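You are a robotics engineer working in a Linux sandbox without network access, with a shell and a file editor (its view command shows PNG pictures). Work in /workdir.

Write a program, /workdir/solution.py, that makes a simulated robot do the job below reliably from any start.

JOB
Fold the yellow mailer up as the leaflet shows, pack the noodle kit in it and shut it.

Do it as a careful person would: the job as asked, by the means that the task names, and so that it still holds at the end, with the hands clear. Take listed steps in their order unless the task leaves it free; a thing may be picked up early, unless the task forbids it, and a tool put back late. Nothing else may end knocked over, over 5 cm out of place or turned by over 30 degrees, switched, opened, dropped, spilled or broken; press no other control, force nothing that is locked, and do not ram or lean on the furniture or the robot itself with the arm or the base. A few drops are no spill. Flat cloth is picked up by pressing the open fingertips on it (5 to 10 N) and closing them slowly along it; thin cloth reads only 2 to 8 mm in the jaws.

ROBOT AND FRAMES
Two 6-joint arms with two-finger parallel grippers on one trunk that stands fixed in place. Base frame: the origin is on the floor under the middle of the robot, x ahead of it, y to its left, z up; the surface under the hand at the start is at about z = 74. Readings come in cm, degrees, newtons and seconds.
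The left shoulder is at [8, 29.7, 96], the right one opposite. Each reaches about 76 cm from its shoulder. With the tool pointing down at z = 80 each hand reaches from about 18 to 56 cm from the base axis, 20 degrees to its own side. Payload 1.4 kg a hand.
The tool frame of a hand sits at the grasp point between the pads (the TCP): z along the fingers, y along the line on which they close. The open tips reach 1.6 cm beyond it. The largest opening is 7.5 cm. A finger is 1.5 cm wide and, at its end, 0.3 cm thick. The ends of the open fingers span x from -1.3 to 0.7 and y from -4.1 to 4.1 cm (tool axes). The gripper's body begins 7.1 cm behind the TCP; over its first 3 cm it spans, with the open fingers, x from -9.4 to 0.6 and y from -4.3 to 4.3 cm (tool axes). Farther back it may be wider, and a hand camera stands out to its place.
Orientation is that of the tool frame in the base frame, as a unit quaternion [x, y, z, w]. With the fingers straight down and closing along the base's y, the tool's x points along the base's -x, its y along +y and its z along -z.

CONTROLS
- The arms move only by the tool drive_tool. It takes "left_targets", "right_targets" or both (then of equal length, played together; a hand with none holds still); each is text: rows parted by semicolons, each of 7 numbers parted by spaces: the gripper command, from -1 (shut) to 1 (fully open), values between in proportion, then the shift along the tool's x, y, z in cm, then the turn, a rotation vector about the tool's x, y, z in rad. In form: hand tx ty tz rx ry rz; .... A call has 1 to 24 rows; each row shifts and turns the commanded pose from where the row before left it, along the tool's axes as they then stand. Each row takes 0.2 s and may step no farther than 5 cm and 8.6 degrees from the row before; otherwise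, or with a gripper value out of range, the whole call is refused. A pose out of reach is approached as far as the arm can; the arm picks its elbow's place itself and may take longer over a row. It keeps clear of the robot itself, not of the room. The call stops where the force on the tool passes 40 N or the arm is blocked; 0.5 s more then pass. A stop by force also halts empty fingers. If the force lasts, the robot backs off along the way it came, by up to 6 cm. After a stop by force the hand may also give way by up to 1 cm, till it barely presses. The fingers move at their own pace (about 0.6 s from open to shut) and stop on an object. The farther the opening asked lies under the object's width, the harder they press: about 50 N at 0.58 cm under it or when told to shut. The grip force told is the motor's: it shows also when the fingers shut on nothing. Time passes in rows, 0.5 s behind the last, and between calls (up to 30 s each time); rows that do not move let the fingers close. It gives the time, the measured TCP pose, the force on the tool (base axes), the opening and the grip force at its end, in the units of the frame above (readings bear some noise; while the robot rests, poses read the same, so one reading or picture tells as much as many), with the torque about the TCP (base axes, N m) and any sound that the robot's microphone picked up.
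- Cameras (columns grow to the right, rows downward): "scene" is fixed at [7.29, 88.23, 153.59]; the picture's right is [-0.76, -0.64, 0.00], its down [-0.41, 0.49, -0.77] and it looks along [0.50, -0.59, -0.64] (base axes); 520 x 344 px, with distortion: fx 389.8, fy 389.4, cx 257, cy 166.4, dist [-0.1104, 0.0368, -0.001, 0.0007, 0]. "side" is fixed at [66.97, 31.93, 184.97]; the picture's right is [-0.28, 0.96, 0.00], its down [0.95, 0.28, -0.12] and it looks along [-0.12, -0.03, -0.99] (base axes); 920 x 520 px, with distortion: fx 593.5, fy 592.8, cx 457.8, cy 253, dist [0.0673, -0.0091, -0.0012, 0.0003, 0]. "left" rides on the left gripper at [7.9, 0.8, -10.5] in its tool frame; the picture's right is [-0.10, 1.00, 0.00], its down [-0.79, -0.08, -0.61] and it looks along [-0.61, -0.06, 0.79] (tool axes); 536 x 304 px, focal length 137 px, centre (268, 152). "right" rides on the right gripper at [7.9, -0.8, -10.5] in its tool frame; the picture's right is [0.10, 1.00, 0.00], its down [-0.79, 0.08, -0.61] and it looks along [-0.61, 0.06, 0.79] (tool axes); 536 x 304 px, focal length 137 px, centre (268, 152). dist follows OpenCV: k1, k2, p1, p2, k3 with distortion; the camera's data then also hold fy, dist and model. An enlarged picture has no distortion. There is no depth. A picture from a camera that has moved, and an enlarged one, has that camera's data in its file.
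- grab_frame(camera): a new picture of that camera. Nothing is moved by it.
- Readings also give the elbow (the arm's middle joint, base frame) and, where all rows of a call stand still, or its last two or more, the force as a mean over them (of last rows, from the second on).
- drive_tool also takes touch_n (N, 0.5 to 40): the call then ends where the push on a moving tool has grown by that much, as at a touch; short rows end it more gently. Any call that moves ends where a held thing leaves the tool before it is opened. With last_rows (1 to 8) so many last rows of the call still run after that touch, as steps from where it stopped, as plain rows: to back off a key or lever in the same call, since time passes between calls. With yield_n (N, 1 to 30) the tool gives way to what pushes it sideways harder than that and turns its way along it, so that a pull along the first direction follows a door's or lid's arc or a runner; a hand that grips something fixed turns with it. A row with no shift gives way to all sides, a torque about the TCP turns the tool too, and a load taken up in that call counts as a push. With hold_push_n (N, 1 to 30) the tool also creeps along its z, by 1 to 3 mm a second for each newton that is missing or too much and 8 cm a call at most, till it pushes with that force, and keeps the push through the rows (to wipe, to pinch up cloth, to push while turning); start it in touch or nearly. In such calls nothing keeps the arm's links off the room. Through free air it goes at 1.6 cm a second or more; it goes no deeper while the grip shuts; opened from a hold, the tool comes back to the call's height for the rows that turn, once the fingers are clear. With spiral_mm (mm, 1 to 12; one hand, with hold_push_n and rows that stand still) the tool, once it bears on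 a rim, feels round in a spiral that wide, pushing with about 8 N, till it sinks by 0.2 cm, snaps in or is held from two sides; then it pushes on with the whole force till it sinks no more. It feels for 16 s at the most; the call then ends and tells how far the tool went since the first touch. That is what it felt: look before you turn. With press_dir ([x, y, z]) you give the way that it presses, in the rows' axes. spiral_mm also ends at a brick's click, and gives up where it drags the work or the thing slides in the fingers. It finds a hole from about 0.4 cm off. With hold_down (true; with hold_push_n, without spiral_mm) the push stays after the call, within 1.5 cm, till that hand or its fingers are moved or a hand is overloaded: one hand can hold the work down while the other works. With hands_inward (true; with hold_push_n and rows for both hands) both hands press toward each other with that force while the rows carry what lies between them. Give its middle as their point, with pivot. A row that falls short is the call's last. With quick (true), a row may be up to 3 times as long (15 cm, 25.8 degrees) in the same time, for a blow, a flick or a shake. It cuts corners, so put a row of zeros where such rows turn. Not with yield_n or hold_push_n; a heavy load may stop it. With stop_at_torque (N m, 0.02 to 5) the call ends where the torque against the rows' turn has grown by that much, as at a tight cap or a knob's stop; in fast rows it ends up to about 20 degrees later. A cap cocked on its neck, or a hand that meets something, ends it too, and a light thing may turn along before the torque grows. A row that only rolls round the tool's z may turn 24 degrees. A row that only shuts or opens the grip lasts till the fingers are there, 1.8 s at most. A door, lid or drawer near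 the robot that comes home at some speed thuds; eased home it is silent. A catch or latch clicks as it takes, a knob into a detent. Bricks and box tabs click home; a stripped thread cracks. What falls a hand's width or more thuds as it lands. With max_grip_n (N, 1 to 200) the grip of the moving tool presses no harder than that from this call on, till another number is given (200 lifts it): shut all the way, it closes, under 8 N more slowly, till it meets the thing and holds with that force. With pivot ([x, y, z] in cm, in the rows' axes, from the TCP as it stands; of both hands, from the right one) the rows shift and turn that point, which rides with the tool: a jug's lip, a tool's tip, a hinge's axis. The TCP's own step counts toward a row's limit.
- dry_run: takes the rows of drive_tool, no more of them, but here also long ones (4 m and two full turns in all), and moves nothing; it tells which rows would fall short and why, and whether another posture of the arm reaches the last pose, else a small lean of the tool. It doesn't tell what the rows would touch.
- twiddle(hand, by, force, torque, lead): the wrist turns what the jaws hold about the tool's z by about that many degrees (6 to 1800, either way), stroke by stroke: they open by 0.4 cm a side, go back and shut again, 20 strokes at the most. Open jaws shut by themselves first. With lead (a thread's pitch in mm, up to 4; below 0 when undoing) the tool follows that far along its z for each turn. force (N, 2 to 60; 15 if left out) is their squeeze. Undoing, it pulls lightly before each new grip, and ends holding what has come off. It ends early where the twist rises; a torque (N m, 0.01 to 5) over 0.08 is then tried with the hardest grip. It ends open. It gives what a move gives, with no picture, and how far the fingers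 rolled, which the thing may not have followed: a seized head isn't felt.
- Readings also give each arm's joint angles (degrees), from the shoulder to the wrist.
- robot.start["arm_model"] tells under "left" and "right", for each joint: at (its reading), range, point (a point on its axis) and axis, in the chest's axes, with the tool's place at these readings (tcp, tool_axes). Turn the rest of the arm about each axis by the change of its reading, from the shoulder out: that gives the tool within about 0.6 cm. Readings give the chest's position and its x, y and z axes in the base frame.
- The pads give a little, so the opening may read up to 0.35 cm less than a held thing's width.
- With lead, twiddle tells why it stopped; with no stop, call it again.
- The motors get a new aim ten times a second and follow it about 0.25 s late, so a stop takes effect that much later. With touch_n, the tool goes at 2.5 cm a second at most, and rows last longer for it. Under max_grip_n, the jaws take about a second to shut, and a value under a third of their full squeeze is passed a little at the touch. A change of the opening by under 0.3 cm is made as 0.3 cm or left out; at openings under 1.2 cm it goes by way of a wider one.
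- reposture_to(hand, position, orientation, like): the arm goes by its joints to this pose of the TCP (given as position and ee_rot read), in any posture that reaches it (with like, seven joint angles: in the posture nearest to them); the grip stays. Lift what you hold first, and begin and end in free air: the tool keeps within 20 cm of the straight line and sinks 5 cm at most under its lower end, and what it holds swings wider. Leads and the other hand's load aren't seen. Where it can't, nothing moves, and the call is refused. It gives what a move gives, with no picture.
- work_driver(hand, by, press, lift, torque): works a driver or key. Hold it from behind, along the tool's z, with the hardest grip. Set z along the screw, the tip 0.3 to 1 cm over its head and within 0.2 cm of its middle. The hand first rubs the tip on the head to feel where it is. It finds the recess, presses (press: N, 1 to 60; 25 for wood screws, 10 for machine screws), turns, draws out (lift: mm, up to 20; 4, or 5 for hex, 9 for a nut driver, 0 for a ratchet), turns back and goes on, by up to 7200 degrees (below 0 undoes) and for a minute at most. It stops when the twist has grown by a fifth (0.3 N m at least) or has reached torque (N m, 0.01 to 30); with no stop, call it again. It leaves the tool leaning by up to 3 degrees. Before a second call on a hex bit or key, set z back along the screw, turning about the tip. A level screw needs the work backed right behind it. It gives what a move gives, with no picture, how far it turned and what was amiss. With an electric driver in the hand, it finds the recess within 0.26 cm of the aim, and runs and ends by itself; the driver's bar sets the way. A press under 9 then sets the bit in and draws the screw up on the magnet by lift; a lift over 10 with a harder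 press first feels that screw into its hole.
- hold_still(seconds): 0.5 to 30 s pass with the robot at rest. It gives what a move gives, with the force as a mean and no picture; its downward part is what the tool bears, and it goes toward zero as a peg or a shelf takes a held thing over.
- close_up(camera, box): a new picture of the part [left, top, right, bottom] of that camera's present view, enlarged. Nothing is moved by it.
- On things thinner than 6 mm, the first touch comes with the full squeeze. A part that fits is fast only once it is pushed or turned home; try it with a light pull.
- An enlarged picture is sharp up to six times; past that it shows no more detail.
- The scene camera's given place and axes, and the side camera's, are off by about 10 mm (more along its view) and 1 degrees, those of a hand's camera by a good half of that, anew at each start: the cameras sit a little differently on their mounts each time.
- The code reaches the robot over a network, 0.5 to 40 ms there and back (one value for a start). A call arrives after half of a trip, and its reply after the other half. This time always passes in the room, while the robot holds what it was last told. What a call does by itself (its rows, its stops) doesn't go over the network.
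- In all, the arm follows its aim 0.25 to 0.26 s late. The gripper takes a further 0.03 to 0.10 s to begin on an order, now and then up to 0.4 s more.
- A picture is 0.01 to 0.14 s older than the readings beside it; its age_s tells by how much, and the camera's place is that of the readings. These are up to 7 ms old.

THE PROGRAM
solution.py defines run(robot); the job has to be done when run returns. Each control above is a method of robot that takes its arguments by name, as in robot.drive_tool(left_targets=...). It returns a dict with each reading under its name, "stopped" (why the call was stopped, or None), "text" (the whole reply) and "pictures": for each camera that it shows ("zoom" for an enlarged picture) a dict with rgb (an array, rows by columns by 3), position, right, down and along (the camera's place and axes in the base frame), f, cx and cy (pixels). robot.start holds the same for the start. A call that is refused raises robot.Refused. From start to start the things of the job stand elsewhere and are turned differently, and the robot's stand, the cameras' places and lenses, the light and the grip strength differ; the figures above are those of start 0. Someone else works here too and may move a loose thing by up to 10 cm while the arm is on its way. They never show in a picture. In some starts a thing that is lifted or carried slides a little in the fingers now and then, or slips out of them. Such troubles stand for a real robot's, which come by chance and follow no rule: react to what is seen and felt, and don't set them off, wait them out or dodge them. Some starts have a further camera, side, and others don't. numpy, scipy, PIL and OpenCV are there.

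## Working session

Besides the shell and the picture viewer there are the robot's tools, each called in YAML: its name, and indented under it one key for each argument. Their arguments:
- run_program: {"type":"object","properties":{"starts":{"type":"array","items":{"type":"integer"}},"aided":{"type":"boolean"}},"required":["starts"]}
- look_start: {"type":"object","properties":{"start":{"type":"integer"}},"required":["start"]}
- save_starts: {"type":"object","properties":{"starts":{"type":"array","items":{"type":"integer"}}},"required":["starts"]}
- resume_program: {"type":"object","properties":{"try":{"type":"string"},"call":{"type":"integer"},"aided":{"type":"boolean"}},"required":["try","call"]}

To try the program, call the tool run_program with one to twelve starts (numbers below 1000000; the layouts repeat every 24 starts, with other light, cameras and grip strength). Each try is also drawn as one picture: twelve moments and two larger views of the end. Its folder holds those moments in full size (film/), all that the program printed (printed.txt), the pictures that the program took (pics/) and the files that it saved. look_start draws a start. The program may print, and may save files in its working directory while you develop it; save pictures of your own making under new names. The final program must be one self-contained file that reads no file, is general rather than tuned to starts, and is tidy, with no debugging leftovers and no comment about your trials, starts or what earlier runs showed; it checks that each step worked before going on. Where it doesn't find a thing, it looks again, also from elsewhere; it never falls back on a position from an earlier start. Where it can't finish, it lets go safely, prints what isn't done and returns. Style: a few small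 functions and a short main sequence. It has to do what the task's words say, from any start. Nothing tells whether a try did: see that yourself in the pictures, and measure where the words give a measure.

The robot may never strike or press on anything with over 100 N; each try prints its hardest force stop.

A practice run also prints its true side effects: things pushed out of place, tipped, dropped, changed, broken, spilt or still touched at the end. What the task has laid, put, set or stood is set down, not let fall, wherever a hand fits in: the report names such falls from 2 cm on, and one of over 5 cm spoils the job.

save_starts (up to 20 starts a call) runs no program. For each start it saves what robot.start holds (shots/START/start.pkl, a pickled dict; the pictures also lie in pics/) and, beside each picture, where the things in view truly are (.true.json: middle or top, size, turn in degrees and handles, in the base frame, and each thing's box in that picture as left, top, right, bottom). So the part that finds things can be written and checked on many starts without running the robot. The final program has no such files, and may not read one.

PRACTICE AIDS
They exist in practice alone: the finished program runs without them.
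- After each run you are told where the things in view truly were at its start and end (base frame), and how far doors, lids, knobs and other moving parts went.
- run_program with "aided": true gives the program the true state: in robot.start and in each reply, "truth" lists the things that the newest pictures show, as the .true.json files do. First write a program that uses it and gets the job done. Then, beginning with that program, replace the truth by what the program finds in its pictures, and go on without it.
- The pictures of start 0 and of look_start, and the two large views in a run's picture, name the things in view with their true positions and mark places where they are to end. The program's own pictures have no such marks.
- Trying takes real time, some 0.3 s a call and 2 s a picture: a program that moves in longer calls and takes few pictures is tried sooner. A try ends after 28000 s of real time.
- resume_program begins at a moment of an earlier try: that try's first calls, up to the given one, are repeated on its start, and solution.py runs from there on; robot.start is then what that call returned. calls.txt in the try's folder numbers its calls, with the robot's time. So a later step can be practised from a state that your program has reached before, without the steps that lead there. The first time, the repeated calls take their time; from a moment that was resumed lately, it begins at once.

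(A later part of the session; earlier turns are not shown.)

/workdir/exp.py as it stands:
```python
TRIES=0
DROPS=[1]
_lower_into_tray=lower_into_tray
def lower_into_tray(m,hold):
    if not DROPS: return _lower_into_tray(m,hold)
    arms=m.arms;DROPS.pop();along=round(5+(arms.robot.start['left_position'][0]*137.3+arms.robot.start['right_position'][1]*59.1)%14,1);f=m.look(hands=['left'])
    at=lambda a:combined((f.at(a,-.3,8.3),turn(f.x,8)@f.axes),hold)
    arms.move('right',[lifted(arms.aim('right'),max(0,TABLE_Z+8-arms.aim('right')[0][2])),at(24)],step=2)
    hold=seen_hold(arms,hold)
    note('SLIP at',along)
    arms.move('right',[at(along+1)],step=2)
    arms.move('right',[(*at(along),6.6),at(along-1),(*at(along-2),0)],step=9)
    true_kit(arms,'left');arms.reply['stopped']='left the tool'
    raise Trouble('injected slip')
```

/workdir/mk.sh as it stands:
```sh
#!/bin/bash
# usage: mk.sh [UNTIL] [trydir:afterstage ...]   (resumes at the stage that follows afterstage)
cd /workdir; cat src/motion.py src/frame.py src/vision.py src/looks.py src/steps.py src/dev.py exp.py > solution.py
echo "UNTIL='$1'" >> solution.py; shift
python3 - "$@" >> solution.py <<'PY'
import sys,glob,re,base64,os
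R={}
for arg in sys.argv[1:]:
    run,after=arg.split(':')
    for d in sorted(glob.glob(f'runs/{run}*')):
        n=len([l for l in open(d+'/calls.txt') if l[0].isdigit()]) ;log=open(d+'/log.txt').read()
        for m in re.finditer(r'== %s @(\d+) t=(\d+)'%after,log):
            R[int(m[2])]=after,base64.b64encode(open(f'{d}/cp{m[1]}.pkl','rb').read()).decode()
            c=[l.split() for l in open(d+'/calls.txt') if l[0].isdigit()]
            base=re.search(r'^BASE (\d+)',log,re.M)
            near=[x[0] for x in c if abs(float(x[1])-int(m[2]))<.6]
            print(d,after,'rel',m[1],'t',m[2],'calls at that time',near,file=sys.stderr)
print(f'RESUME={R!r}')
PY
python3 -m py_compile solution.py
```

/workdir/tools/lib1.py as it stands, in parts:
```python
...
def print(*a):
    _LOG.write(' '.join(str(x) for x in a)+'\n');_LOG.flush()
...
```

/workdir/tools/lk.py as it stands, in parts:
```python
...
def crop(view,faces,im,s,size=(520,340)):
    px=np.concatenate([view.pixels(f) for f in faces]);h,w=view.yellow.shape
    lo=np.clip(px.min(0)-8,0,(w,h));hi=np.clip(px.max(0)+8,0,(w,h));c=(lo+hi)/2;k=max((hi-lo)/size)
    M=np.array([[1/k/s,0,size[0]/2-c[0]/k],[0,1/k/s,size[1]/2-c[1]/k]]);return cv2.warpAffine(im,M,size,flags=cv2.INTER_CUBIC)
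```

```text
truly, at the end (base frame, cm): yellow mailer middle [43.7, 0.4, 74.1], turned -88.0 degrees; noodle kit middle [43.0, 0.6, 76.1], turned 92.0 degrees; yellow mailer inside top [44.1, 0.5, 74.2], turned -88.0 degrees; yellow mailer left wall top middle [43.4, 10.8, 80.3], turned to 87.2 degrees (shut 90.0, open 0.0); yellow mailer right wall top middle [44.0, -9.9, 80.3], turned to 86.9 degrees (shut 90.0, open 0.0); yellow mailer left outer wall middle [43.4, 11.0, 77.2], turned to 89.6 degrees (shut 90.0, open 0.0); yellow mailer left lid wing middle [43.3, 10.2, 77.7], turned to 90.4 degrees (shut 90.0, open 0.0); yellow mailer left inner wall middle [43.4, 10.5, 77.3], turned to 92.1 degrees (shut 90.0, open 0.0); yellow mailer left back ear middle [47.0, 10.9, 77.0], turned to 89.6 degrees (shut 90.0, open 0.0); yellow mailer right outer wall middle [44.0, -10.2, 77.2], turned to 89.6 degrees (shut 90.0, open 0.0); yellow mailer right lid wing middle [43.9, -9.2, 77.7], turned to 91.4 degrees (shut 90.0, open 0.0); yellow mailer left front ear middle [39.7, 10.7, 77.1], turned to 89.6 degrees (shut 90.0, open 0.0); yellow mailer right inner wall middle [44.0, -9.6, 77.3], turned to 92.5 degrees (shut 90.0, open 0.0); yellow mailer right back ear middle [47.6, -9.8, 77.0], turned to 89.6 degrees (shut 90.0, open 0.0); yellow mailer right front ear middle [40.3, -10.0, 77.1], turned to 89.6 degrees (shut 90.0, open 0.0); yellow mailer lid middle [43.8, 0.4, 80.1], turned to 91.5 degrees (shut 90.0, open 0.0)
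truly, parts that move: yellow mailer left outer wall turns from 90 (shut) to 0 (open) degrees: 0 at the start, 0 to 90.4 on the way, 89.6 at the end; yellow mailer left wall top turns from 90 (shut) to 0 (open) degrees: 0 at the start, 0 to 103.4 on the way, 87.2 at the end; yellow mailer left inner wall turns from 90 (shut) to 0 (open) degrees: 0 at the start, 0 to 108.4 on the way, 92.1 at the end; yellow mailer left front ear turns from 90 (shut) to 0 (open) degrees: 0 at the start, -9.1 to 152.2 on the way, 89.6 at the end; yellow mailer left back ear turns from 90 (shut) to 0 (open) degrees: 0 at the start, -20 to 155.5 on the way, 89.6 at the end; yellow mailer front wall turns from 90 (shut) to 0 (open) degrees: 0 at the start, 0 to 142.4 on the way, 89.4 at the end; yellow mailer back wall turns from 90 (shut) to 0 (open) degrees: 0 at the start, 0 to 146.4 on the way, 90.3 at the end; yellow mailer left lid wing turns from 90 (shut) to 0 (open) degrees: 0 at the start, -17.2 to 152.6 on the way, 90.4 at the end
The noodle kit is packed and the mailer is shut.

start 95: the program ran to its end; ended at 1245 s after 600 calls; force stops 0; side effects: none; picture: runs/160_start95/film.png
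truly, at the start (base frame, cm): yellow mailer middle [46.8, 17.3, 74.1], turned -137.0 degrees; noodle kit middle [58.9, -24.4, 75.9], turned -83.0 degrees; yellow mailer inside top [47.0, 17.0, 74.2], turned -137.0 degrees; yellow mailer right front ear middle [30.5, 15.1, 74.1], turned to -0.0 degrees (shut 90.0, open 0.0); yellow mailer front wall middle [40.1, 24.3, 74.1], turned to 0.0 degrees (shut 90.0, open 0.0); yellow mailer right outer wall middle [36.8, 7.9, 74.1], turned to 0.0 degrees (shut 90.0, open 0.0); yellow mailer right wall top middle [34.4, 5.6, 74.1], turned to 0.0 degrees (shut 90.0, open 0.0); yellow mailer right inner wall middle [32.0, 3.3, 74.1], turned to 0.0 degrees (shut 90.0, open 0.0); yellow mailer right back ear middle [43.7, 1.2, 74.1], turned to 0.0 degrees (shut 90.0, open 0.0); yellow mailer left front ear middle [49.9, 33.4, 74.1], turned to -0.0 degrees (shut 90.0, open 0.0); yellow mailer back wall middle [53.4, 10.2, 74.1], turned to -0.0 degrees (shut 90.0, open 0.0); yellow mailer left outer wall middle [56.7, 26.7, 74.1], turned to 0.0 degrees (shut 90.0, open 0.0); yellow mailer left wall top middle [59.1, 29.0, 74.1], turned to 0.0 degrees (shut 90.0, open 0.0); yellow mailer right lid wing middle [51.4, -5.2, 74.1], turned to 0.0 degrees (shut 90.0, open 0.0); yellow mailer left back ear middle [63.0, 19.5, 74.1], turned to 0.0 degrees (shut 90.0, open 0.0); yellow mailer lid middle [60.0, 3.3, 74.1], turned to 0.0 degrees (shut 90.0, open 0.0)
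truly, at the end (base frame, cm): yellow mailer middle [42.6, -0.2, 74.1], turned -90.0 degrees; noodle kit middle [42.0, 0.1, 76.1], turned 90.0 degrees; yellow mailer left wall top middle [42.6, 10.2, 80.3], turned to 87.1 degrees (shut 90.0, open 0.0); yellow mailer right wall top middle [42.7, -10.5, 80.3], turned to 87.4 degrees (shut 90.0, open 0.0); yellow mailer left outer wall middle [42.6, 10.4, 77.2], turned to 89.6 degrees (shut 90.0, open 0.0); yellow mailer right outer wall middle [42.7, -10.8, 77.2], turned to 89.6 degrees (shut 90.0, open 0.0); yellow mailer left lid wing middle [42.5, 9.5, 77.7], turned to 90.7 degrees (shut 90.0, open 0.0); yellow mailer left back ear middle [46.2, 10.2, 77.0], turned to 89.6 degrees (shut 90.0, open 0.0); yellow mailer right lid wing middle [42.6, -9.9, 77.7], turned to 90.3 degrees (shut 90.0, open 0.0); yellow mailer left inner wall middle [42.6, 9.9, 77.3], turned to 92.3 degrees (shut 90.0, open 0.0); yellow mailer right inner wall middle [42.7, -10.3, 77.3], turned to 91.9 degrees (shut 90.0, open 0.0); yellow mailer left front ear middle [38.9, 10.2, 77.1], turned to 89.6 degrees (shut 90.0, open 0.0); yellow mailer right front ear middle [39.0, -10.5, 77.1], turned to 89.6 degrees (shut 90.0, open 0.0); yellow mailer lid middle [42.7, -0.2, 80.1], turned to 91.3 degrees (shut 90.0, open 0.0); yellow mailer back wall middle [49.2, -0.1, 77.2], turned to 90.5 degrees (shut 90.0, open 0.0); yellow mailer tuck flap middle [36.2, -0.2, 77.1], turned to 88.2 degrees (shut 90.0, open 0.0)
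truly, parts that move: yellow mailer right front ear turns from 90 (shut) to 0 (open) degrees: -0 at the start, -10.3 to 152.1 on the way, 89.6 at the end; yellow mailer front wall turns from 90 (shut) to 0 (open) degrees: 0 at the start, 0 to 143 on the way, 89.4 at the end; yellow mailer right outer wall turns from 90 (shut) to 0 (open) degrees: 0 at the start, 0 to 90.4 on the way, 89.6 at the end; yellow mailer right wall top turns from 90 (shut) to 0 (open) degrees: 0 at the start, 0 to 103.5 on the way, 87.4 at the end; yellow mailer right inner wall turns from 90 (shut) to 0 (open) degrees: 0 at the start, 0 to 109.5 on the way, 91.9 at the end; yellow mailer right back ear turns from 90 (shut) to 0 (open) degrees: 0 at the start, -23 to 157.6 on the way, 89.6 at the end; yellow mailer left front ear turns from 90 (shut) to 0 (open) degrees: -0 at the start, -10.3 to 150.6 on the way, 89.6 at the end; yellow mailer back wall turns from 90 (shut) to 0 (open) degrees: -0 at the start, -0 to 147.5 on the way, 90.5 at the end
The noodle kit is packed and the mailer is shut.

start 96: the program ran to its end; ended at 1300 s after 625 calls; force stops 0; side effects: none; picture: runs/160_start96/film.png
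truly, at the start (base frame, cm): yellow mailer middle [39.9, 20.8, 74.1], turned -85.0 degrees; noodle kit middle [71.5, -6.4, 75.9], turned 150.0 degrees; yellow mailer inside top [40.2, 20.8, 74.2], turned -85.0 degrees; yellow mailer left outer wall middle [38.7, 34.4, 74.1], turned to 0.0 degrees (shut 90.0, open 0.0); yellow mailer left front ear middle [29.2, 33.3, 74.1], turned to -0.0 degrees (shut 90.0, open 0.0); yellow mailer left wall top middle [38.5, 37.7, 74.1], turned to 0.0 degrees (shut 90.0, open 0.0); yellow mailer right front ear middle [31.4, 6.7, 74.1], turned to -0.0 degrees (shut 90.0, open 0.0); yellow mailer left inner wall middle [38.2, 41.0, 74.1], turned to 0.0 degrees (shut 90.0, open 0.0); yellow mailer front wall middle [30.2, 20.0, 74.1], turned to 0.0 degrees (shut 90.0, open 0.0); yellow mailer left back ear middle [48.3, 34.8, 74.1], turned to 0.0 degrees (shut 90.0, open 0.0); yellow mailer right inner wall middle [41.5, 0.5, 74.1], turned to 0.0 degrees (shut 90.0, open 0.0); yellow mailer right wall top middle [41.2, 3.8, 74.1], turned to 0.0 degrees (shut 90.0, open 0.0); yellow mailer back wall middle [49.5, 21.6, 74.1], turned to -0.0 degrees (shut 90.0, open 0.0); yellow mailer right outer wall middle [41.0, 7.1, 74.1], turned to 0.0 degrees (shut 90.0, open 0.0); yellow mailer left lid wing middle [58.3, 34.4, 74.1], turned to 0.0 degrees (shut 90.0, open 0.0); yellow mailer lid middle [59.1, 22.4, 74.1], turned to 0.0 degrees (shut 90.0, open 0.0)
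truly, at the end (base frame, cm): yellow mailer middle [43.0, -0.1, 74.1], turned -90.0 degrees; noodle kit middle [42.6, 0.0, 76.1], turned -89.0 degrees; yellow mailer right wall top middle [42.9, -10.5, 80.3], turned to 86.9 degrees (shut 90.0, open 0.0); yellow mailer left wall top middle [43.0, 10.3, 80.3], turned to 87.3 degrees (shut 90.0, open 0.0); yellow mailer right outer wall middle [42.9, -10.7, 77.2], turned to 89.6 degrees (shut 90.0, open 0.0); yellow mailer left outer wall middle [43.0, 10.5, 77.2], turned to 89.6 degrees (shut 90.0, open 0.0); yellow mailer right lid wing middle [42.8, -9.8, 77.7], turned to 90.7 degrees (shut 90.0, open 0.0); yellow mailer left lid wing middle [42.9, 9.6, 77.7], turned to 91.1 degrees (shut 90.0, open 0.0); yellow mailer left inner wall middle [43.0, 10.0, 77.3], turned to 92.0 degrees (shut 90.0, open 0.0); yellow mailer left back ear middle [46.7, 10.3, 77.0], turned to 89.6 degrees (shut 90.0, open 0.0); yellow mailer left front ear middle [39.4, 10.3, 77.1], turned to 89.6 degrees (shut 90.0, open 0.0); yellow mailer right front ear middle [39.2, -10.4, 77.1], turned to 89.6 degrees (shut 90.0, open 0.0); yellow mailer lid middle [43.0, -0.1, 80.1], turned to 91.5 degrees (shut 90.0, open 0.0); yellow mailer back wall middle [49.5, -0.1, 77.2], turned to 90.4 degrees (shut 90.0, open 0.0); yellow mailer tuck flap middle [36.6, 0.0, 77.1], turned to 88.1 degrees (shut 90.0, open 0.0); yellow mailer front wall middle [36.3, 0.0, 77.2], turned to 89.4 degrees (shut 90.0, open 0.0)
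truly, parts that move: yellow mailer left outer wall turns from 90 (shut) to 0 (open) degrees: 0 at the start, 0 to 90.5 on the way, 89.6 at the end; yellow mailer left front ear turns from 90 (shut) to 0 (open) degrees: -0 at the start, -9.5 to 161.2 on the way, 89.6 at the end; yellow mailer left wall top turns from 90 (shut) to 0 (open) degrees: 0 at the start, -1.5 to 103.2 on the way, 87.3 at the end; yellow mailer right front ear turns from 90 (shut) to 0 (open) degrees: -0 at the start, -9.5 to 159.6 on the way, 89.6 at the end; yellow mailer left inner wall turns from 90 (shut) to 0 (open) degrees: 0 at the start, -1.5 to 112.1 on the way, 92 at the end; yellow mailer front wall turns from 90 (shut) to 0 (open) degrees: 0 at the start, 0 to 142.6 on the way, 89.4 at the end; yellow mailer left back ear turns from 90 (shut) to 0 (open) degrees: 0 at the start, -20.9 to 155.7 on the way, 89.6 at the end; yellow mailer right inner wall turns from 90 (shut) to 0 (open) degrees: 0 at the start, -0.1 to 112.6 on the way, 92.5 at the end
The noodle kit is packed and the mailer is shut.

start 97: the program ran to its end; ended at 1108 s after 527 calls; force stops 0; side effects: none; picture: runs/160_start97/film.png
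truly, at the start (base frame, cm): yellow mailer middle [51.2, 14.7, 74.1], turned 30.0 degrees; noodle kit middle [54.0, -11.8, 75.9], turned -44.0 degrees; yellow mailer inside top [51.0, 15.1, 74.2], turned 30.0 degrees; yellow mailer left lid wing middle [31.0, 25.6, 74.1], turned to 0.0 degrees (shut 90.0, open 0.0); yellow mailer left back ear middle [35.0, 16.4, 74.1], turned to 0.0 degrees (shut 90.0, open 0.0); yellow mailer lid middle [41.6, 31.4, 74.1], turned to 0.0 degrees (shut 90.0, open 0.0); yellow mailer back wall middle [46.4, 23.1, 74.1], turned to -0.0 degrees (shut 90.0, open 0.0); yellow mailer left outer wall middle [39.4, 7.9, 74.1], turned to -0.0 degrees (shut 90.0, open 0.0); yellow mailer tuck flap middle [37.0, 39.5, 74.1], turned to 0.0 degrees (shut 90.0, open 0.0); yellow mailer left wall top middle [36.5, 6.2, 74.1], turned to 0.0 degrees (shut 90.0, open 0.0); yellow mailer left inner wall middle [33.7, 4.6, 74.1], turned to -0.0 degrees (shut 90.0, open 0.0); yellow mailer right lid wing middle [52.0, 37.7, 74.1], turned to 0.0 degrees (shut 90.0, open 0.0); yellow mailer left front ear middle [44.5, -0.2, 74.1], turned to -0.0 degrees (shut 90.0, open 0.0); yellow mailer right back ear middle [58.0, 29.7, 74.1], turned to 0.0 degrees (shut 90.0, open 0.0); yellow mailer front wall middle [56.1, 6.4, 74.1], turned to 0.0 degrees (shut 90.0, open 0.0); yellow mailer right outer wall middle [63.1, 21.6, 74.1], turned to 0.0 degrees (shut 90.0, open 0.0)
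truly, at the end (base frame, cm): yellow mailer middle [43.4, 0.4, 74.1], turned -88.0 degrees; noodle kit middle [43.0, 0.2, 76.1], turned 93.0 degrees; yellow mailer inside top [43.8, 0.4, 74.2], turned -88.0 degrees; yellow mailer left wall top middle [43.1, 10.8, 80.3], turned to 87.2 degrees (shut 90.0, open 0.0); yellow mailer right wall top middle [43.7, -10.0, 80.3], turned to 88.0 degrees (shut 90.0, open 0.0); yellow mailer left outer wall middle [43.1, 11.0, 77.2], turned to 89.6 degrees (shut 90.0, open 0.0); yellow mailer left lid wing middle [43.0, 10.1, 77.7], turned to 91.1 degrees (shut 90.0, open 0.0); yellow mailer left back ear middle [46.7, 10.9, 77.0], turned to 89.6 degrees (shut 90.0, open 0.0); yellow mailer left inner wall middle [43.1, 10.5, 77.3], turned to 92.1 degrees (shut 90.0, open 0.0); yellow mailer right outer wall middle [43.7, -10.2, 77.2], turned to 89.6 degrees (shut 90.0, open 0.0); yellow mailer right lid wing middle [43.6, -9.3, 77.7], turned to 91.6 degrees (shut 90.0, open 0.0); yellow mailer left front ear middle [39.4, 10.6, 77.1], turned to 89.6 degrees (shut 90.0, open 0.0); yellow mailer right inner wall middle [43.7, -9.7, 77.3], turned to 91.4 degrees (shut 90.0, open 0.0); yellow mailer right back ear middle [47.3, -9.9, 77.0], turned to 89.6 degrees (shut 90.0, open 0.0); yellow mailer right front ear middle [40.1, -10.1, 77.1], turned to 89.6 degrees (shut 90.0, open 0.0); yellow mailer lid middle [43.5, 0.4, 80.1], turned to 91.4 degrees (shut 90.0, open 0.0)
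truly, parts that move: yellow mailer left lid wing turns from 90 (shut) to 0 (open) degrees: 0 at the start, -17.6 to 153.6 on the way, 91.1 at the end; yellow mailer left back ear turns from 90 (shut) to 0 (open) degrees: 0 at the start, -22.1 to 149.1 on the way, 89.6 at the end; yellow mailer lid turns from 90 (shut) to 0 (open) degrees: 0 at the start, -8.2 to 91.5 on the way, 91.4 at the end; yellow mailer back wall turns from 90 (shut) to 0 (open) degrees: -0 at the start, -0 to 147.2 on the way, 90.4 at the end; yellow mailer left outer wall turns from 90 (shut) to 0 (open) degrees: -0 at the start, -0.4 to 90.4 on the way, 89.6 at the end; yellow mailer tuck flap turns from 90 (shut) to 0 (open) degrees: 0 at the start, -4.1 to 122.8 on the way, 88.1 at the end; yellow mailer left wall top turns from 90 (shut) to 0 (open) degrees: 0 at the start, 0 to 103.8 on the way, 87.2 at the end; yellow mailer left inner wall turns from 90 (shut) to 0 (open) degrees: -0 at the start, -0 to 105.5 on the way, 92.1 at the end
The noodle kit is packed and the mailer is shut.

start 98: the program ran to its end; ended at 1153 s after 557 calls; force stops 0; side effects: none; picture: runs/160_start98/film.png
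truly, at the start (base frame, cm): yellow mailer middle [46.1, 30.6, 74.1], turned 26.0 degrees; noodle kit middle [48.4, -11.9, 75.9], turned -155.0 degrees; yellow mailer inside top [45.9, 31.0, 74.2], turned 26.0 degrees; yellow mailer left wall top middle [30.7, 23.3, 74.1], turned to -0.0 degrees (shut 90.0, open 0.0); yellow mailer left inner wall middle [27.8, 21.8, 74.1], turned to -0.0 degrees (shut 90.0, open 0.0); yellow mailer left outer wall middle [33.7, 24.7, 74.1], turned to -0.0 degrees (shut 90.0, open 0.0); yellow mailer left back ear middle [29.9, 33.5, 74.1], turned to 0.0 degrees (shut 90.0, open 0.0); yellow mailer left front ear middle [38.2, 16.3, 74.1], turned to -0.0 degrees (shut 90.0, open 0.0); yellow mailer left lid wing middle [26.7, 43.0, 74.1], turned to 0.0 degrees (shut 90.0, open 0.0); yellow mailer back wall middle [41.9, 39.4, 74.1], turned to -0.0 degrees (shut 90.0, open 0.0); yellow mailer front wall middle [50.3, 21.9, 74.1], turned to 0.0 degrees (shut 90.0, open 0.0); yellow mailer lid middle [37.7, 48.0, 74.1], turned to 0.0 degrees (shut 90.0, open 0.0); yellow mailer tuck flap middle [33.7, 56.4, 74.1], turned to 0.0 degrees (shut 90.0, open 0.0); yellow mailer right back ear middle [53.9, 45.0, 74.1], turned to 0.0 degrees (shut 90.0, open 0.0); yellow mailer right outer wall middle [58.4, 36.6, 74.1], turned to 0.0 degrees (shut 90.0, open 0.0); yellow mailer right lid wing middle [48.5, 53.5, 74.1], turned to 0.0 degrees (shut 90.0, open 0.0)
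truly, at the end (base frame, cm): yellow mailer middle [43.2, -0.2, 74.1], turned -91.0 degrees; noodle kit middle [42.5, -0.8, 76.1], turned -91.0 degrees; yellow mailer inside top [43.6, -0.2, 74.2], turned -91.0 degrees; yellow mailer left wall top middle [43.4, 10.2, 80.3], turned to 87.4 degrees (shut 90.0, open 0.0); yellow mailer right wall top middle [43.0, -10.5, 80.3], turned to 88.3 degrees (shut 90.0, open 0.0); yellow mailer left outer wall middle [43.4, 10.4, 77.2], turned to 89.6 degrees (shut 90.0, open 0.0); yellow mailer left lid wing middle [43.3, 9.5, 77.7], turned to 91.4 degrees (shut 90.0, open 0.0); yellow mailer left inner wall middle [43.4, 9.9, 77.3], turned to 91.9 degrees (shut 90.0, open 0.0); yellow mailer left back ear middle [47.0, 10.1, 77.0], turned to 89.6 degrees (shut 90.0, open 0.0); yellow mailer right outer wall middle [43.0, -10.8, 77.2], turned to 89.6 degrees (shut 90.0, open 0.0); yellow mailer right lid wing middle [43.0, -9.9, 77.7], turned to 90.9 degrees (shut 90.0, open 0.0); yellow mailer right inner wall middle [43.0, -10.3, 77.3], turned to 91.0 degrees (shut 90.0, open 0.0); yellow mailer left front ear middle [39.7, 10.2, 77.1], turned to 89.6 degrees (shut 90.0, open 0.0); yellow mailer right back ear middle [46.7, -10.6, 77.0], turned to 89.6 degrees (shut 90.0, open 0.0); yellow mailer right front ear middle [39.4, -10.5, 77.1], turned to 89.6 degrees (shut 90.0, open 0.0); yellow mailer lid middle [43.3, -0.2, 80.1], turned to 91.5 degrees (shut 90.0, open 0.0)
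truly, parts that move: yellow mailer left wall top turns from 90 (shut) to 0 (open) degrees: -0 at the start, -0.1 to 103.9 on the way, 87.4 at the end; yellow mailer left inner wall turns from 90 (shut) to 0 (open) degrees: -0 at the start, -0 to 110 on the way, 91.9 at the end; yellow mailer left outer wall turns from 90 (shut) to 0 (open) degrees: -0 at the start, -0 to 90.4 on the way, 89.6 at the end; yellow mailer left back ear turns from 90 (shut) to 0 (open) degrees: 0 at the start, -24.9 to 151.5 on the way, 89.6 at the end; yellow mailer left front ear turns from 90 (shut) to 0 (open) degrees: -0 at the start, -8.4 to 151.8 on the way, 89.6 at the end; yellow mailer left lid wing turns from 90 (shut) to 0 (open) degrees: 0 at the start, -15.8 to 154 on the way, 91.4 at the end; yellow mailer back wall turns from 90 (shut) to 0 (open) degrees: -0 at the start, -0 to 148.2 on the way, 90.3 at the end; yellow mailer front wall turns from 90 (shut) to 0 (open) degrees: 0 at the start, 0 to 142.1 on the way, 89.4 at the end
The noodle kit is packed and the mailer is shut.

start 99: the program ran to its end; ended at 1203 s after 582 calls; force stops 0; side effects: none; picture: runs/160_start99/film.png
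truly, at the start (base frame, cm): yellow mailer middle [38.8, 31.9, 74.1], turned -113.0 degrees; noodle kit middle [38.3, 3.0, 75.9], turned -150.0 degrees; yellow mailer inside top [39.2, 31.8, 74.2], turned -113.0 degrees; yellow mailer front wall middle [29.9, 35.6, 74.1], turned to 0.0 degrees (shut 90.0, open 0.0); yellow mailer right front ear middle [24.8, 23.3, 74.1], turned to -0.0 degrees (shut 90.0, open 0.0); yellow mailer left front ear middle [35.1, 47.9, 74.1], turned to -0.0 degrees (shut 90.0, open 0.0); yellow mailer right outer wall middle [33.5, 19.3, 74.1], turned to 0.0 degrees (shut 90.0, open 0.0); yellow mailer left outer wall middle [44.1, 44.5, 74.1], turned to 0.0 degrees (shut 90.0, open 0.0); yellow mailer right wall top middle [32.2, 16.2, 74.1], turned to 0.0 degrees (shut 90.0, open 0.0); yellow mailer left wall top middle [45.4, 47.6, 74.1], turned to 0.0 degrees (shut 90.0, open 0.0); yellow mailer back wall middle [47.7, 28.2, 74.1], turned to -0.0 degrees (shut 90.0, open 0.0); yellow mailer right inner wall middle [30.9, 13.2, 74.1], turned to 0.0 degrees (shut 90.0, open 0.0); yellow mailer left inner wall middle [46.6, 50.6, 74.1], turned to 0.0 degrees (shut 90.0, open 0.0); yellow mailer right back ear middle [42.4, 15.9, 74.1], turned to 0.0 degrees (shut 90.0, open 0.0); yellow mailer left back ear middle [52.7, 40.5, 74.1], turned to 0.0 degrees (shut 90.0, open 0.0); yellow mailer lid middle [56.6, 24.5, 74.1], turned to 0.0 degrees (shut 90.0, open 0.0)
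truly, at the end (base frame, cm): yellow mailer middle [43.0, -0.1, 74.1], turned -91.0 degrees; noodle kit middle [42.5, -0.6, 76.1], turned -91.0 degrees; yellow mailer inside top [43.4, -0.1, 74.2], turned -91.0 degrees; yellow mailer left wall top middle [43.1, 10.3, 80.3], turned to 87.4 degrees (shut 90.0, open 0.0); yellow mailer right wall top middle [42.8, -10.5, 80.3], turned to 87.5 degrees (shut 90.0, open 0.0); yellow mailer left outer wall middle [43.1, 10.5, 77.2], turned to 89.6 degrees (shut 90.0, open 0.0); yellow mailer left lid wing middle [43.0, 9.6, 77.7], turned to 90.9 degrees (shut 90.0, open 0.0); yellow mailer left inner wall middle [43.1, 10.0, 77.3], turned to 91.9 degrees (shut 90.0, open 0.0); yellow mailer left back ear middle [46.7, 10.2, 77.0], turned to 89.6 degrees (shut 90.0, open 0.0); yellow mailer right outer wall middle [42.8, -10.7, 77.2], turned to 89.6 degrees (shut 90.0, open 0.0); yellow mailer left front ear middle [39.5, 10.3, 77.1], turned to 89.6 degrees (shut 90.0, open 0.0); yellow mailer right lid wing middle [42.7, -9.8, 77.7], turned to 91.1 degrees (shut 90.0, open 0.0); yellow mailer right back ear middle [46.4, -10.5, 77.0], turned to 89.6 degrees (shut 90.0, open 0.0); yellow mailer right inner wall middle [42.8, -10.2, 77.3], turned to 91.9 degrees (shut 90.0, open 0.0); yellow mailer right front ear middle [39.2, -10.4, 77.1], turned to 89.6 degrees (shut 90.0, open 0.0); yellow mailer lid middle [43.0, -0.1, 80.1], turned to 91.5 degrees (shut 90.0, open 0.0)
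truly, parts that move: yellow mailer front wall turns from 90 (shut) to 0 (open) degrees: 0 at the start, 0 to 138 on the way, 89.4 at the end; yellow mailer right front ear turns from 90 (shut) to 0 (open) degrees: -0 at the start, -1.5 to 172 on the way, 89.6 at the end; yellow mailer left front ear turns from 90 (shut) to 0 (open) degrees: -0 at the start, -1.5 to 151.2 on the way, 89.6 at the end; yellow mailer right outer wall turns from 90 (shut) to 0 (open) degrees: 0 at the start, 0 to 90.5 on the way, 89.6 at the end; yellow mailer left outer wall turns from 90 (shut) to 0 (open) degrees: 0 at the start, 0 to 90.4 on the way, 89.6 at the end; yellow mailer right wall top turns from 90 (shut) to 0 (open) degrees: 0 at the start, -0.1 to 102.7 on the way, 87.5 at the end; yellow mailer left wall top turns from 90 (shut) to 0 (open) degrees: 0 at the start, 0 to 103.9 on the way, 87.4 at the end; yellow mailer back wall turns from 90 (shut) to 0 (open) degrees: -0 at the start, -0 to 148.3 on the way, 90.4 at the end
The noodle kit is packed and the mailer is shut.

start 100: the program ran to its end; ended at 1317 s after 627 calls; force stops 0; side effects: none; picture: runs/160_start100/film.png
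truly, at the start (base frame, cm): yellow mailer middle [47.4, 7.8, 74.1], turned 137.0 degrees; noodle kit middle [34.3, -27.0, 75.9], turned 46.0 degrees; yellow mailer inside top [47.1, 7.5, 74.2], turned 137.0 degrees; yellow mailer right inner wall middle [32.4, 21.5, 74.1], turned to 0.0 degrees (shut 90.0, open 0.0); yellow mailer right wall top middle [34.9, 19.3, 74.1], turned to 0.0 degrees (shut 90.0, open 0.0); yellow mailer right front ear middle [44.1, 23.8, 74.1], turned to -0.0 degrees (shut 90.0, open 0.0); yellow mailer right outer wall middle [37.3, 17.0, 74.1], turned to 0.0 degrees (shut 90.0, open 0.0); yellow mailer tuck flap middle [28.1, -13.3, 74.1], turned to -0.0 degrees (shut 90.0, open 0.0); yellow mailer left lid wing middle [43.1, -14.8, 74.1], turned to 0.0 degrees (shut 90.0, open 0.0); yellow mailer right back ear middle [31.1, 9.7, 74.1], turned to 0.0 degrees (shut 90.0, open 0.0)
truly, at the end (base frame, cm): yellow mailer middle [42.9, 0.4, 74.1], turned -89.0 degrees; noodle kit middle [42.3, 0.6, 76.1], turned 91.0 degrees; yellow mailer inside top [43.3, 0.4, 74.2], turned -89.0 degrees; yellow mailer left wall top middle [42.8, 10.8, 80.3], turned to 87.4 degrees (shut 90.0, open 0.0); yellow mailer right wall top middle [43.1, -10.0, 80.3], turned to 86.9 degrees (shut 90.0, open 0.0); yellow mailer left outer wall middle [42.8, 11.0, 77.2], turned to 89.6 degrees (shut 90.0, open 0.0); yellow mailer left back ear middle [46.4, 10.8, 77.0], turned to 89.6 degrees (shut 90.0, open 0.0); yellow mailer left lid wing middle [42.7, 10.1, 77.7], turned to 90.8 degrees (shut 90.0, open 0.0); yellow mailer left inner wall middle [42.8, 10.5, 77.3], turned to 91.9 degrees (shut 90.0, open 0.0); yellow mailer right outer wall middle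 [43.1, -10.2, 77.2], turned to 89.6 degrees (shut 90.0, open 0.0); yellow mailer right lid wing middle [43.0, -9.3, 77.7], turned to 91.0 degrees (shut 90.0, open 0.0); yellow mailer right inner wall middle [43.1, -9.7, 77.3], turned to 92.5 degrees (shut 90.0, open 0.0); yellow mailer right back ear middle [46.7, -9.9, 77.0], turned to 89.6 degrees (shut 90.0, open 0.0); yellow mailer left front ear middle [39.1, 10.7, 77.1], turned to 89.6 degrees (shut 90.0, open 0.0); yellow mailer right front ear middle [39.4, -10.0, 77.1], turned to 89.6 degrees (shut 90.0, open 0.0); yellow mailer lid middle [43.0, 0.4, 80.1], turned to 91.5 degrees (shut 90.0, open 0.0)
truly, parts that move: yellow mailer right inner wall turns from 90 (shut) to 0 (open) degrees: 0 at the start, -1.3 to 106 on the way, 92.5 at the end; yellow mailer right wall top turns from 90 (shut) to 0 (open) degrees: 0 at the start, -1.3 to 103.5 on the way, 86.9 at the end; yellow mailer right front ear turns from 90 (shut) to 0 (open) degrees: -0 at the start, -12 to 155.8 on the way, 89.6 at the end; yellow mailer right outer wall turns from 90 (shut) to 0 (open) degrees: 0 at the start, 0 to 90.5 on the way, 89.6 at the end; yellow mailer tuck flap turns from 90 (shut) to 0 (open) degrees: -0 at the start, -1.1 to 123.8 on the way, 88.1 at the end; yellow mailer left lid wing turns from 90 (shut) to 0 (open) degrees: 0 at the start, -17.4 to 153.2 on the way, 90.8 at the end; yellow mailer right back ear turns from 90 (shut) to 0 (open) degrees: 0 at the start, -27.4 to 156.2 on the way, 89.6 at the end; yellow mailer front wall turns from 90 (shut) to 0 (open) degrees: 0 at the start, 0 to 143.9 on the way, 89.4 at the end
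The noodle kit is packed and the mailer is shut.
```

```bash
cd /workdir; cmp solution.py runs/160_start100/solution.py && cmp solution.py runs/159_start77/solution.py && echo same
ls runs/160_start94 runs/160_start94/film; head -5 runs/160_start94/calls.txt; cat runs/159_start*/printed.txt runs/160_start*/printed.txt | sort | uniq -c
for d in runs/159_start* runs/160_start*; do echo -n "$(basename $d) "; awk '/^[0-9]/{ $1="";$2="";$3=""; print}' $d/calls.txt | sort | uniq -c | tr -s ' ' | tr '\n' ';' | cut -c1-160; echo; done
python3 - <<'E'
import glob,os
from PIL import Image,ImageDraw
ds=sorted(glob.glob('runs/159_start*')+glob.glob('runs/160_start*'),key=lambda d:int(d.split('start')[1]))
W,H=320,200;m=Image.new('RGB',(6*W,4*H))
for i,d in enumerate(ds):
    im=Image.open(d+'/film.png').convert('RGB').crop((960,400,1280,600));ImageDraw.Draw(im).text((240,4),d.split('_')[1],fill=(0,255,0));m.paste(im,(i%6*W,i//6*H))
m.save('v/ends.png')
E
```

```text
same
runs/160_start94:
calls.txt
film
film.png
pics
printed.txt
solution.py

runs/160_start94/film:
00_0s.png
01_81s.png
02_254s.png
03_421s.png
04_647s.png
05_803s.png
06_971s.png
07_1095s.png
08_1109s.png
09_1168s.png
10_1244s.png
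11_1326s.png
1 5.3 s drive_tool
2 5.4 s grab_frame
3 5.4 s grab_frame
4 5.5 s grab_frame
5 10.8 s drive_tool
     24 The noodle kit is packed and the mailer is shut.
159_start77  409 drive_tool; 126 grab_frame; 12 hold_still;

159_start78  434 drive_tool; 129 grab_frame; 12 hold_still;

159_start79  432 drive_tool; 130 grab_frame; 12 hold_still;

159_start80  454 drive_tool; 138 grab_frame; 12 hold_still; 2 reposture_to;

159_start81  426 drive_tool; 129 grab_frame; 11 hold_still; 1 reposture_to;

159_start82  440 drive_tool; 131 grab_frame; 12 hold_still;

159_start83  451 drive_tool; 130 grab_frame; 11 hold_still; 2 reposture_to;

159_start84  491 drive_tool; 130 grab_frame; 15 hold_still; 1 reposture_to;

159_start85  438 drive_tool; 145 grab_frame; 12 hold_still; 2 reposture_to;

159_start86  487 drive_tool; 145 grab_frame; 12 hold_still; 2 reposture_to;

159_start87  460 drive_tool; 140 grab_frame; 12 hold_still; 1 reposture_to;

159_start88  395 drive_tool; 123 grab_frame; 12 hold_still; 1 reposture_to;

160_start100  458 drive_tool; 157 grab_frame; 12 hold_still;

160_start89  399 drive_tool; 123 grab_frame; 12 hold_still; 1 reposture_to;

160_start90  444 drive_tool; 152 grab_frame; 12 hold_still; 1 reposture_to;

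160_start91  417 drive_tool; 128 grab_frame; 12 hold_still; 2 reposture_to;

160_start92  406 drive_tool; 129 grab_frame; 12 hold_still;

160_start93  415 drive_tool; 146 grab_frame; 12 hold_still;

160_start94  460 drive_tool; 161 grab_frame; 12 hold_still; 2 reposture_to;

160_start95  453 drive_tool; 133 grab_frame; 11 hold_still; 3 reposture_to;

160_start96  471 drive_tool; 138 grab_frame; 12 hold_still; 4 reposture_to;

160_start97  397 drive_tool; 118 grab_frame; 12 hold_still;

160_start98  419 drive_tool; 124 grab_frame; 12 hold_still; 2 reposture_to;

160_start99  439 drive_tool; 131 grab_frame; 12 hold_still;
```

View /workdir/v/ends.png

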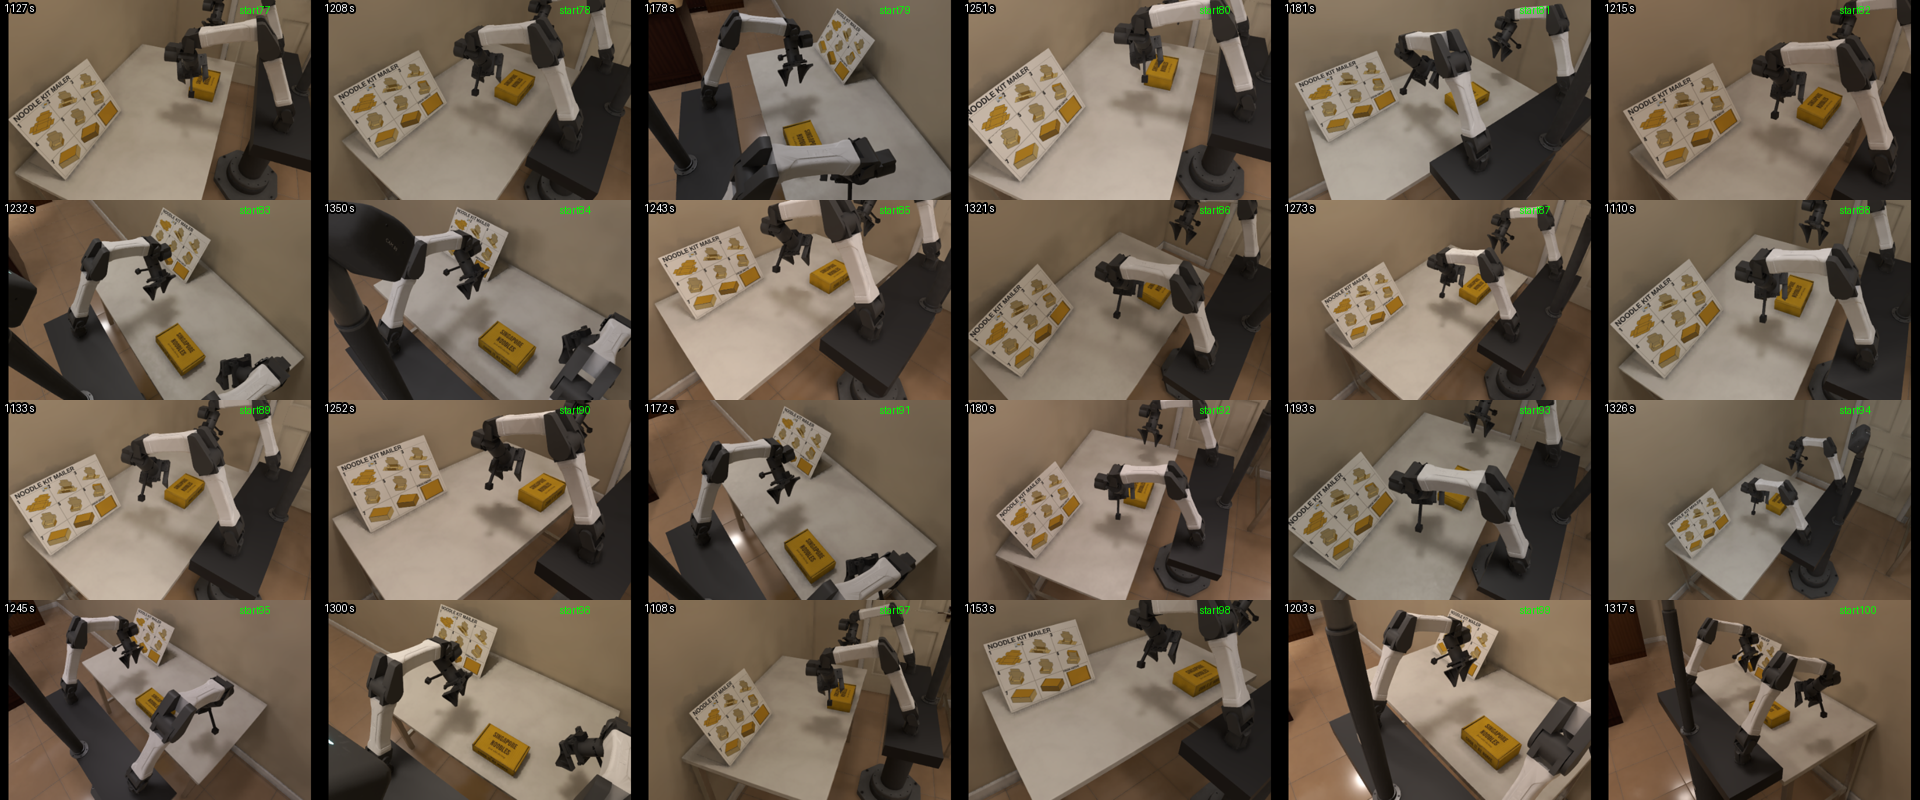

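```bash
cd /workdir; python3 - <<'E'
import glob,os,re
ds=sorted(glob.glob('runs/159_start*')+glob.glob('runs/160_start*'),key=lambda d:int(d.split('start')[1]))
for d in ds:
    ps=sorted([p for p in os.listdir(d+'/pics') if p.endswith('.png') and not p.startswith('000')],key=lambda p:int(p.split('_')[0]))
    n=sum('grab_frame' in l for l in open(d+'/calls.txt'))
    s=''.join(p.split('_')[1][0] for p in ps)
    s=s.replace('slr','.').replace('sl','(').replace('sr',')')
    print(d.split('_')[1],len(ps),n,re.sub(r'l{12}r{12}','CAL',s))
E
```

```text
start77 126 126 .CALrrrrrr........).(.(.).(.).rr...r.r.r.).(...
start78 129 129 .CALrrrrrr.........).(.(.).(.).rr...r.r.r.).(...
start79 130 130 .CALrrrr..........).(.(.).(.).rr...r.r.r.).(...
start80 138 138 .CALrrrr.........).(.(.).(.).rrrrrrrr...r.r.r)..).(...
start81 129 129 .CALrrrrrr.........).(.(.).(.).rr...r.r.r.).(...
start82 131 131 .CALrrrrrrrr.........).(.(.).(.).rr...r.r.r.).(...
start83 130 130 .CALrrrr..........).(.(.).(.).rr...r.r.r.).(...
start84 130 130 .CALrrrr..........).(.(.).(.).rr...r.r.r.).(...
start85 145 145 .CALrrrrrr......).(.(.).(.).rrrrrrrr..rr.rrrr.r...r.r.r.).(...
start86 145 145 .CALrrrr...............).(.(.).(.).rr...r.r.r.).(...
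start87 140 140 .CALrrrrrrrrrrrrrr..........).(.(.).(.).rr...r.r.r.).(...
start88 123 123 .CALrrrrrr.......).(.(.).(.).rr...r.r.r.).(...
start89 123 123 .CALrrrrrr.......).(.(.).(.).rr...r.r.r.).(...
start90 152 152 .CALrrrr.........).(.(.).(.).rr....rr.rrrr.r...r.r.r.).(...
start91 128 128 .CALrrrrrrrr........).(.(.).(.).rr...r.r.r.).(...
start92 129 129 .CALrr.rrrrrrr.......).(.(.).(.).rr...r.r.r.).(...
start93 146 146 .CALrrrrrr......).(.(.).(.).rr...r.rr.rrrrrrrr...r.r.r.).(...
start94 161 161 .CALrrrrrr.........).(.(.).(.).rr..(.r.rr.rrrr.rrr..(.r.r.r.).(...
start95 133 133 .CALrrrrrrrrrr.........).(.(.).(.).rr...r.r.r.).(...
start96 138 138 .CALrrrrrrrrrrrrrrrrrr........).(.(.).(.).rr...r.r.r.).(...
start97 118 118 .CALrrrr......).(.(.).(.).rr...r.r.r.).(...
start98 124 124 .CALrrrr........).(.(.).(.).rr...r.r.r.).(...
start99 131 131 .CALrrrrrr.........).(.(.).(.).rr..(.r.r.r.).(...
start100 157 157 .CALrrrrrr..........).(.(.).(.).rr.(((.rr.rrrr.r...r.r.r.).(...
```

```bash
cd /workdir; python3 - <<'E'
import glob,os,re
from PIL import Image,ImageDraw
rows=[]
for st in (85,90,93,94,100):
    d=(glob.glob(f'runs/159_start{st}')+glob.glob(f'runs/160_start{st}'))[0]
    ps=sorted([p for p in os.listdir(d+'/pics') if p.endswith('.png') and not p.startswith('000')],key=lambda p:int(p.split('_')[0]))
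    s=''.join(p.split('_')[1][0] for p in ps)
    # first picture after the second side is locked
    k=[m.end() for m in re.finditer('slsslrsrslr|slslrsrslr',s)][-1] if False else None
    t=s.find('slslrsrslrslslrsrslr');i=t+len('slslrsrslrslslrsrslr')
    idx=[j for j in range(i,len(s)) if s[j]=='r'][:(15 if st==85 else 8)][-8:]
    print(st,t,[ps[j] for j in idx])
    rows.append([(st,d,ps[j]) for j in idx])
W,H=240,136;m=Image.new('RGB',(8*W,5*H))
for r,row in enumerate(rows):
    for c,(st,d,p) in enumerate(row):
        im=Image.open(d+'/pics/'+p).convert('RGB').resize((W,H));ImageDraw.Draw(im).text((3,2),f'{st} {p}',fill=(0,255,0));m.paste(im,(c*W,r*H))
m.save('v/slips.png')
E
```

```text
85 61 ['488_right.png', '496_right.png', '503_right.png', '505_right.png', '507_right.png', '511_right.png', '513_right.png', '515_right.png']
90 68 ['491_right.png', '493_right.png', '501_right.png', '505_right.png', '509_right.png', '517_right.png', '519_right.png', '521_right.png']
93 61 ['452_right.png', '454_right.png', '462_right.png', '466_right.png', '470_right.png', '472_right.png', '479_right.png', '481_right.png']
94 70 ['500_right.png', '502_right.png', '510_right.png', '514_right.png', '521_right.png', '523_right.png', '530_right.png', '532_right.png']
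100 73 ['514_right.png', '516_right.png', '524_right.png', '538_right.png', '540_right.png', '542_right.png', '546_right.png', '548_right.png']
```

View /workdir/v/slips.png

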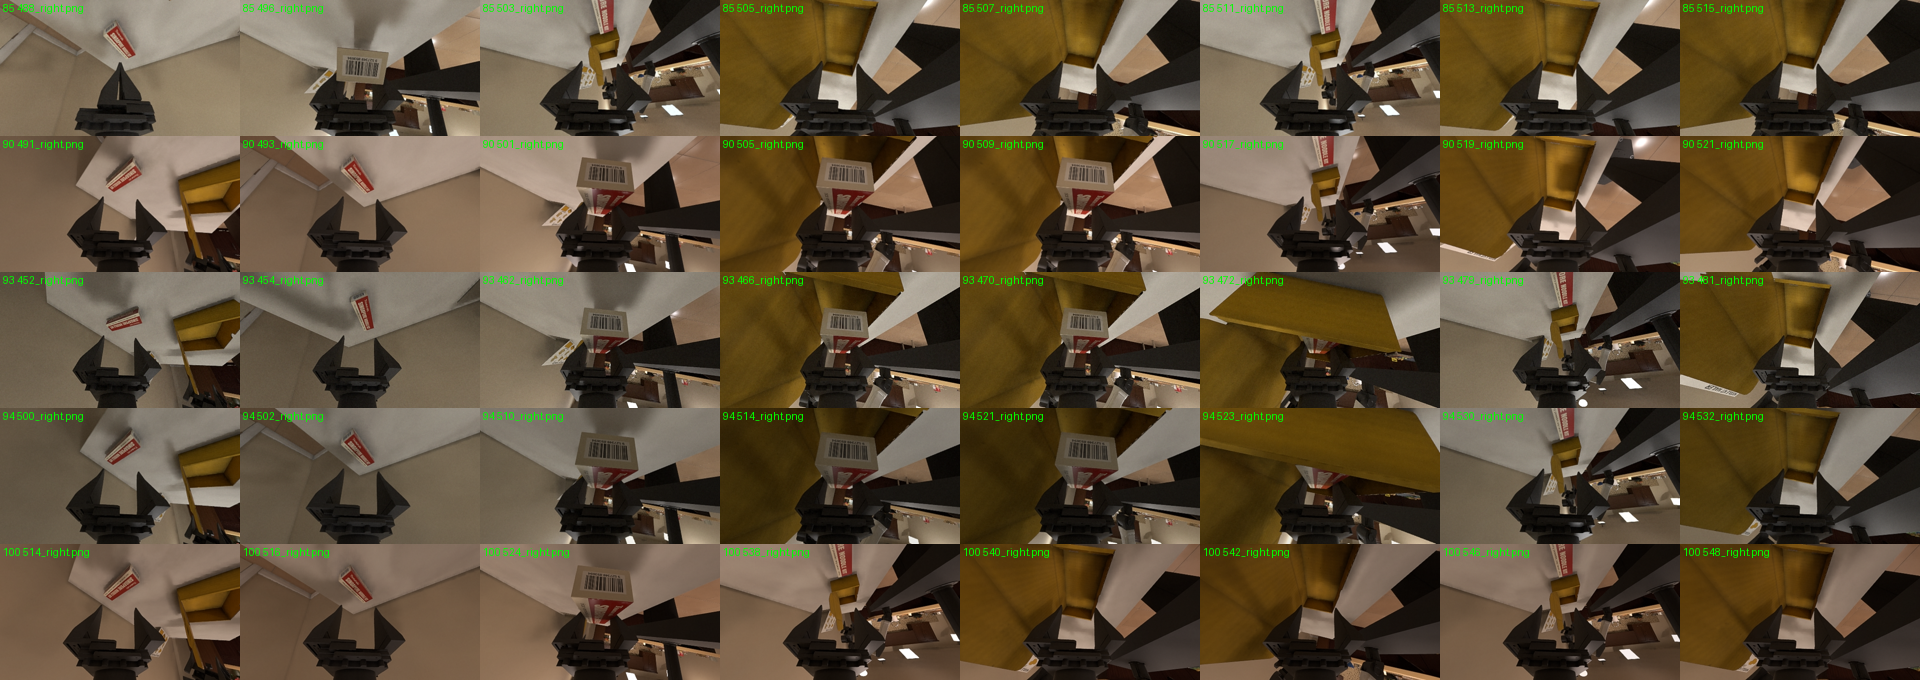

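```bash
cd /workdir; cp solution.py solution_159_validated.py; cp exp.py exp_slip.py; echo "TRIES=0" > exp.py; ./mk.sh pack; python3 - <<'E'
import glob,os,re
ds=sorted(glob.glob('runs/151_start*')+glob.glob('runs/152_start*'),key=lambda d:int(d.split('start')[1]))
for d in ds:
    ps=sorted([p for p in os.listdir(d+'/pics') if p.endswith('.png') and not p.startswith('000')],key=lambda p:int(p.split('_')[0]))
    s=''.join(p.split('_')[1][0] for p in ps)
    s=s.replace('slr','.').replace('sl','(').replace('sr',')')
    s=s.split(').(.(.).(.).')[-1]
    if s!='rr...r.r.r.).(...': print(d.split('_')[1],s)
print(len(ds))
E
```

```text
start55 rr...rr.rrrr.r...r.r.r.).(...
start66 rr..rr.rrrr.r...r.r.r.).(...
start67 rr...r.rr.rrrrrr...r.r.r.).(...
start69 rr..rr.rrrr.r.(.rr.rrrr.r.rrrr.r.rrrrrrrrrrrrr.r(..).(...
start70 rr..rr.rr).rrrr...r.r.r)..).(...
24
```

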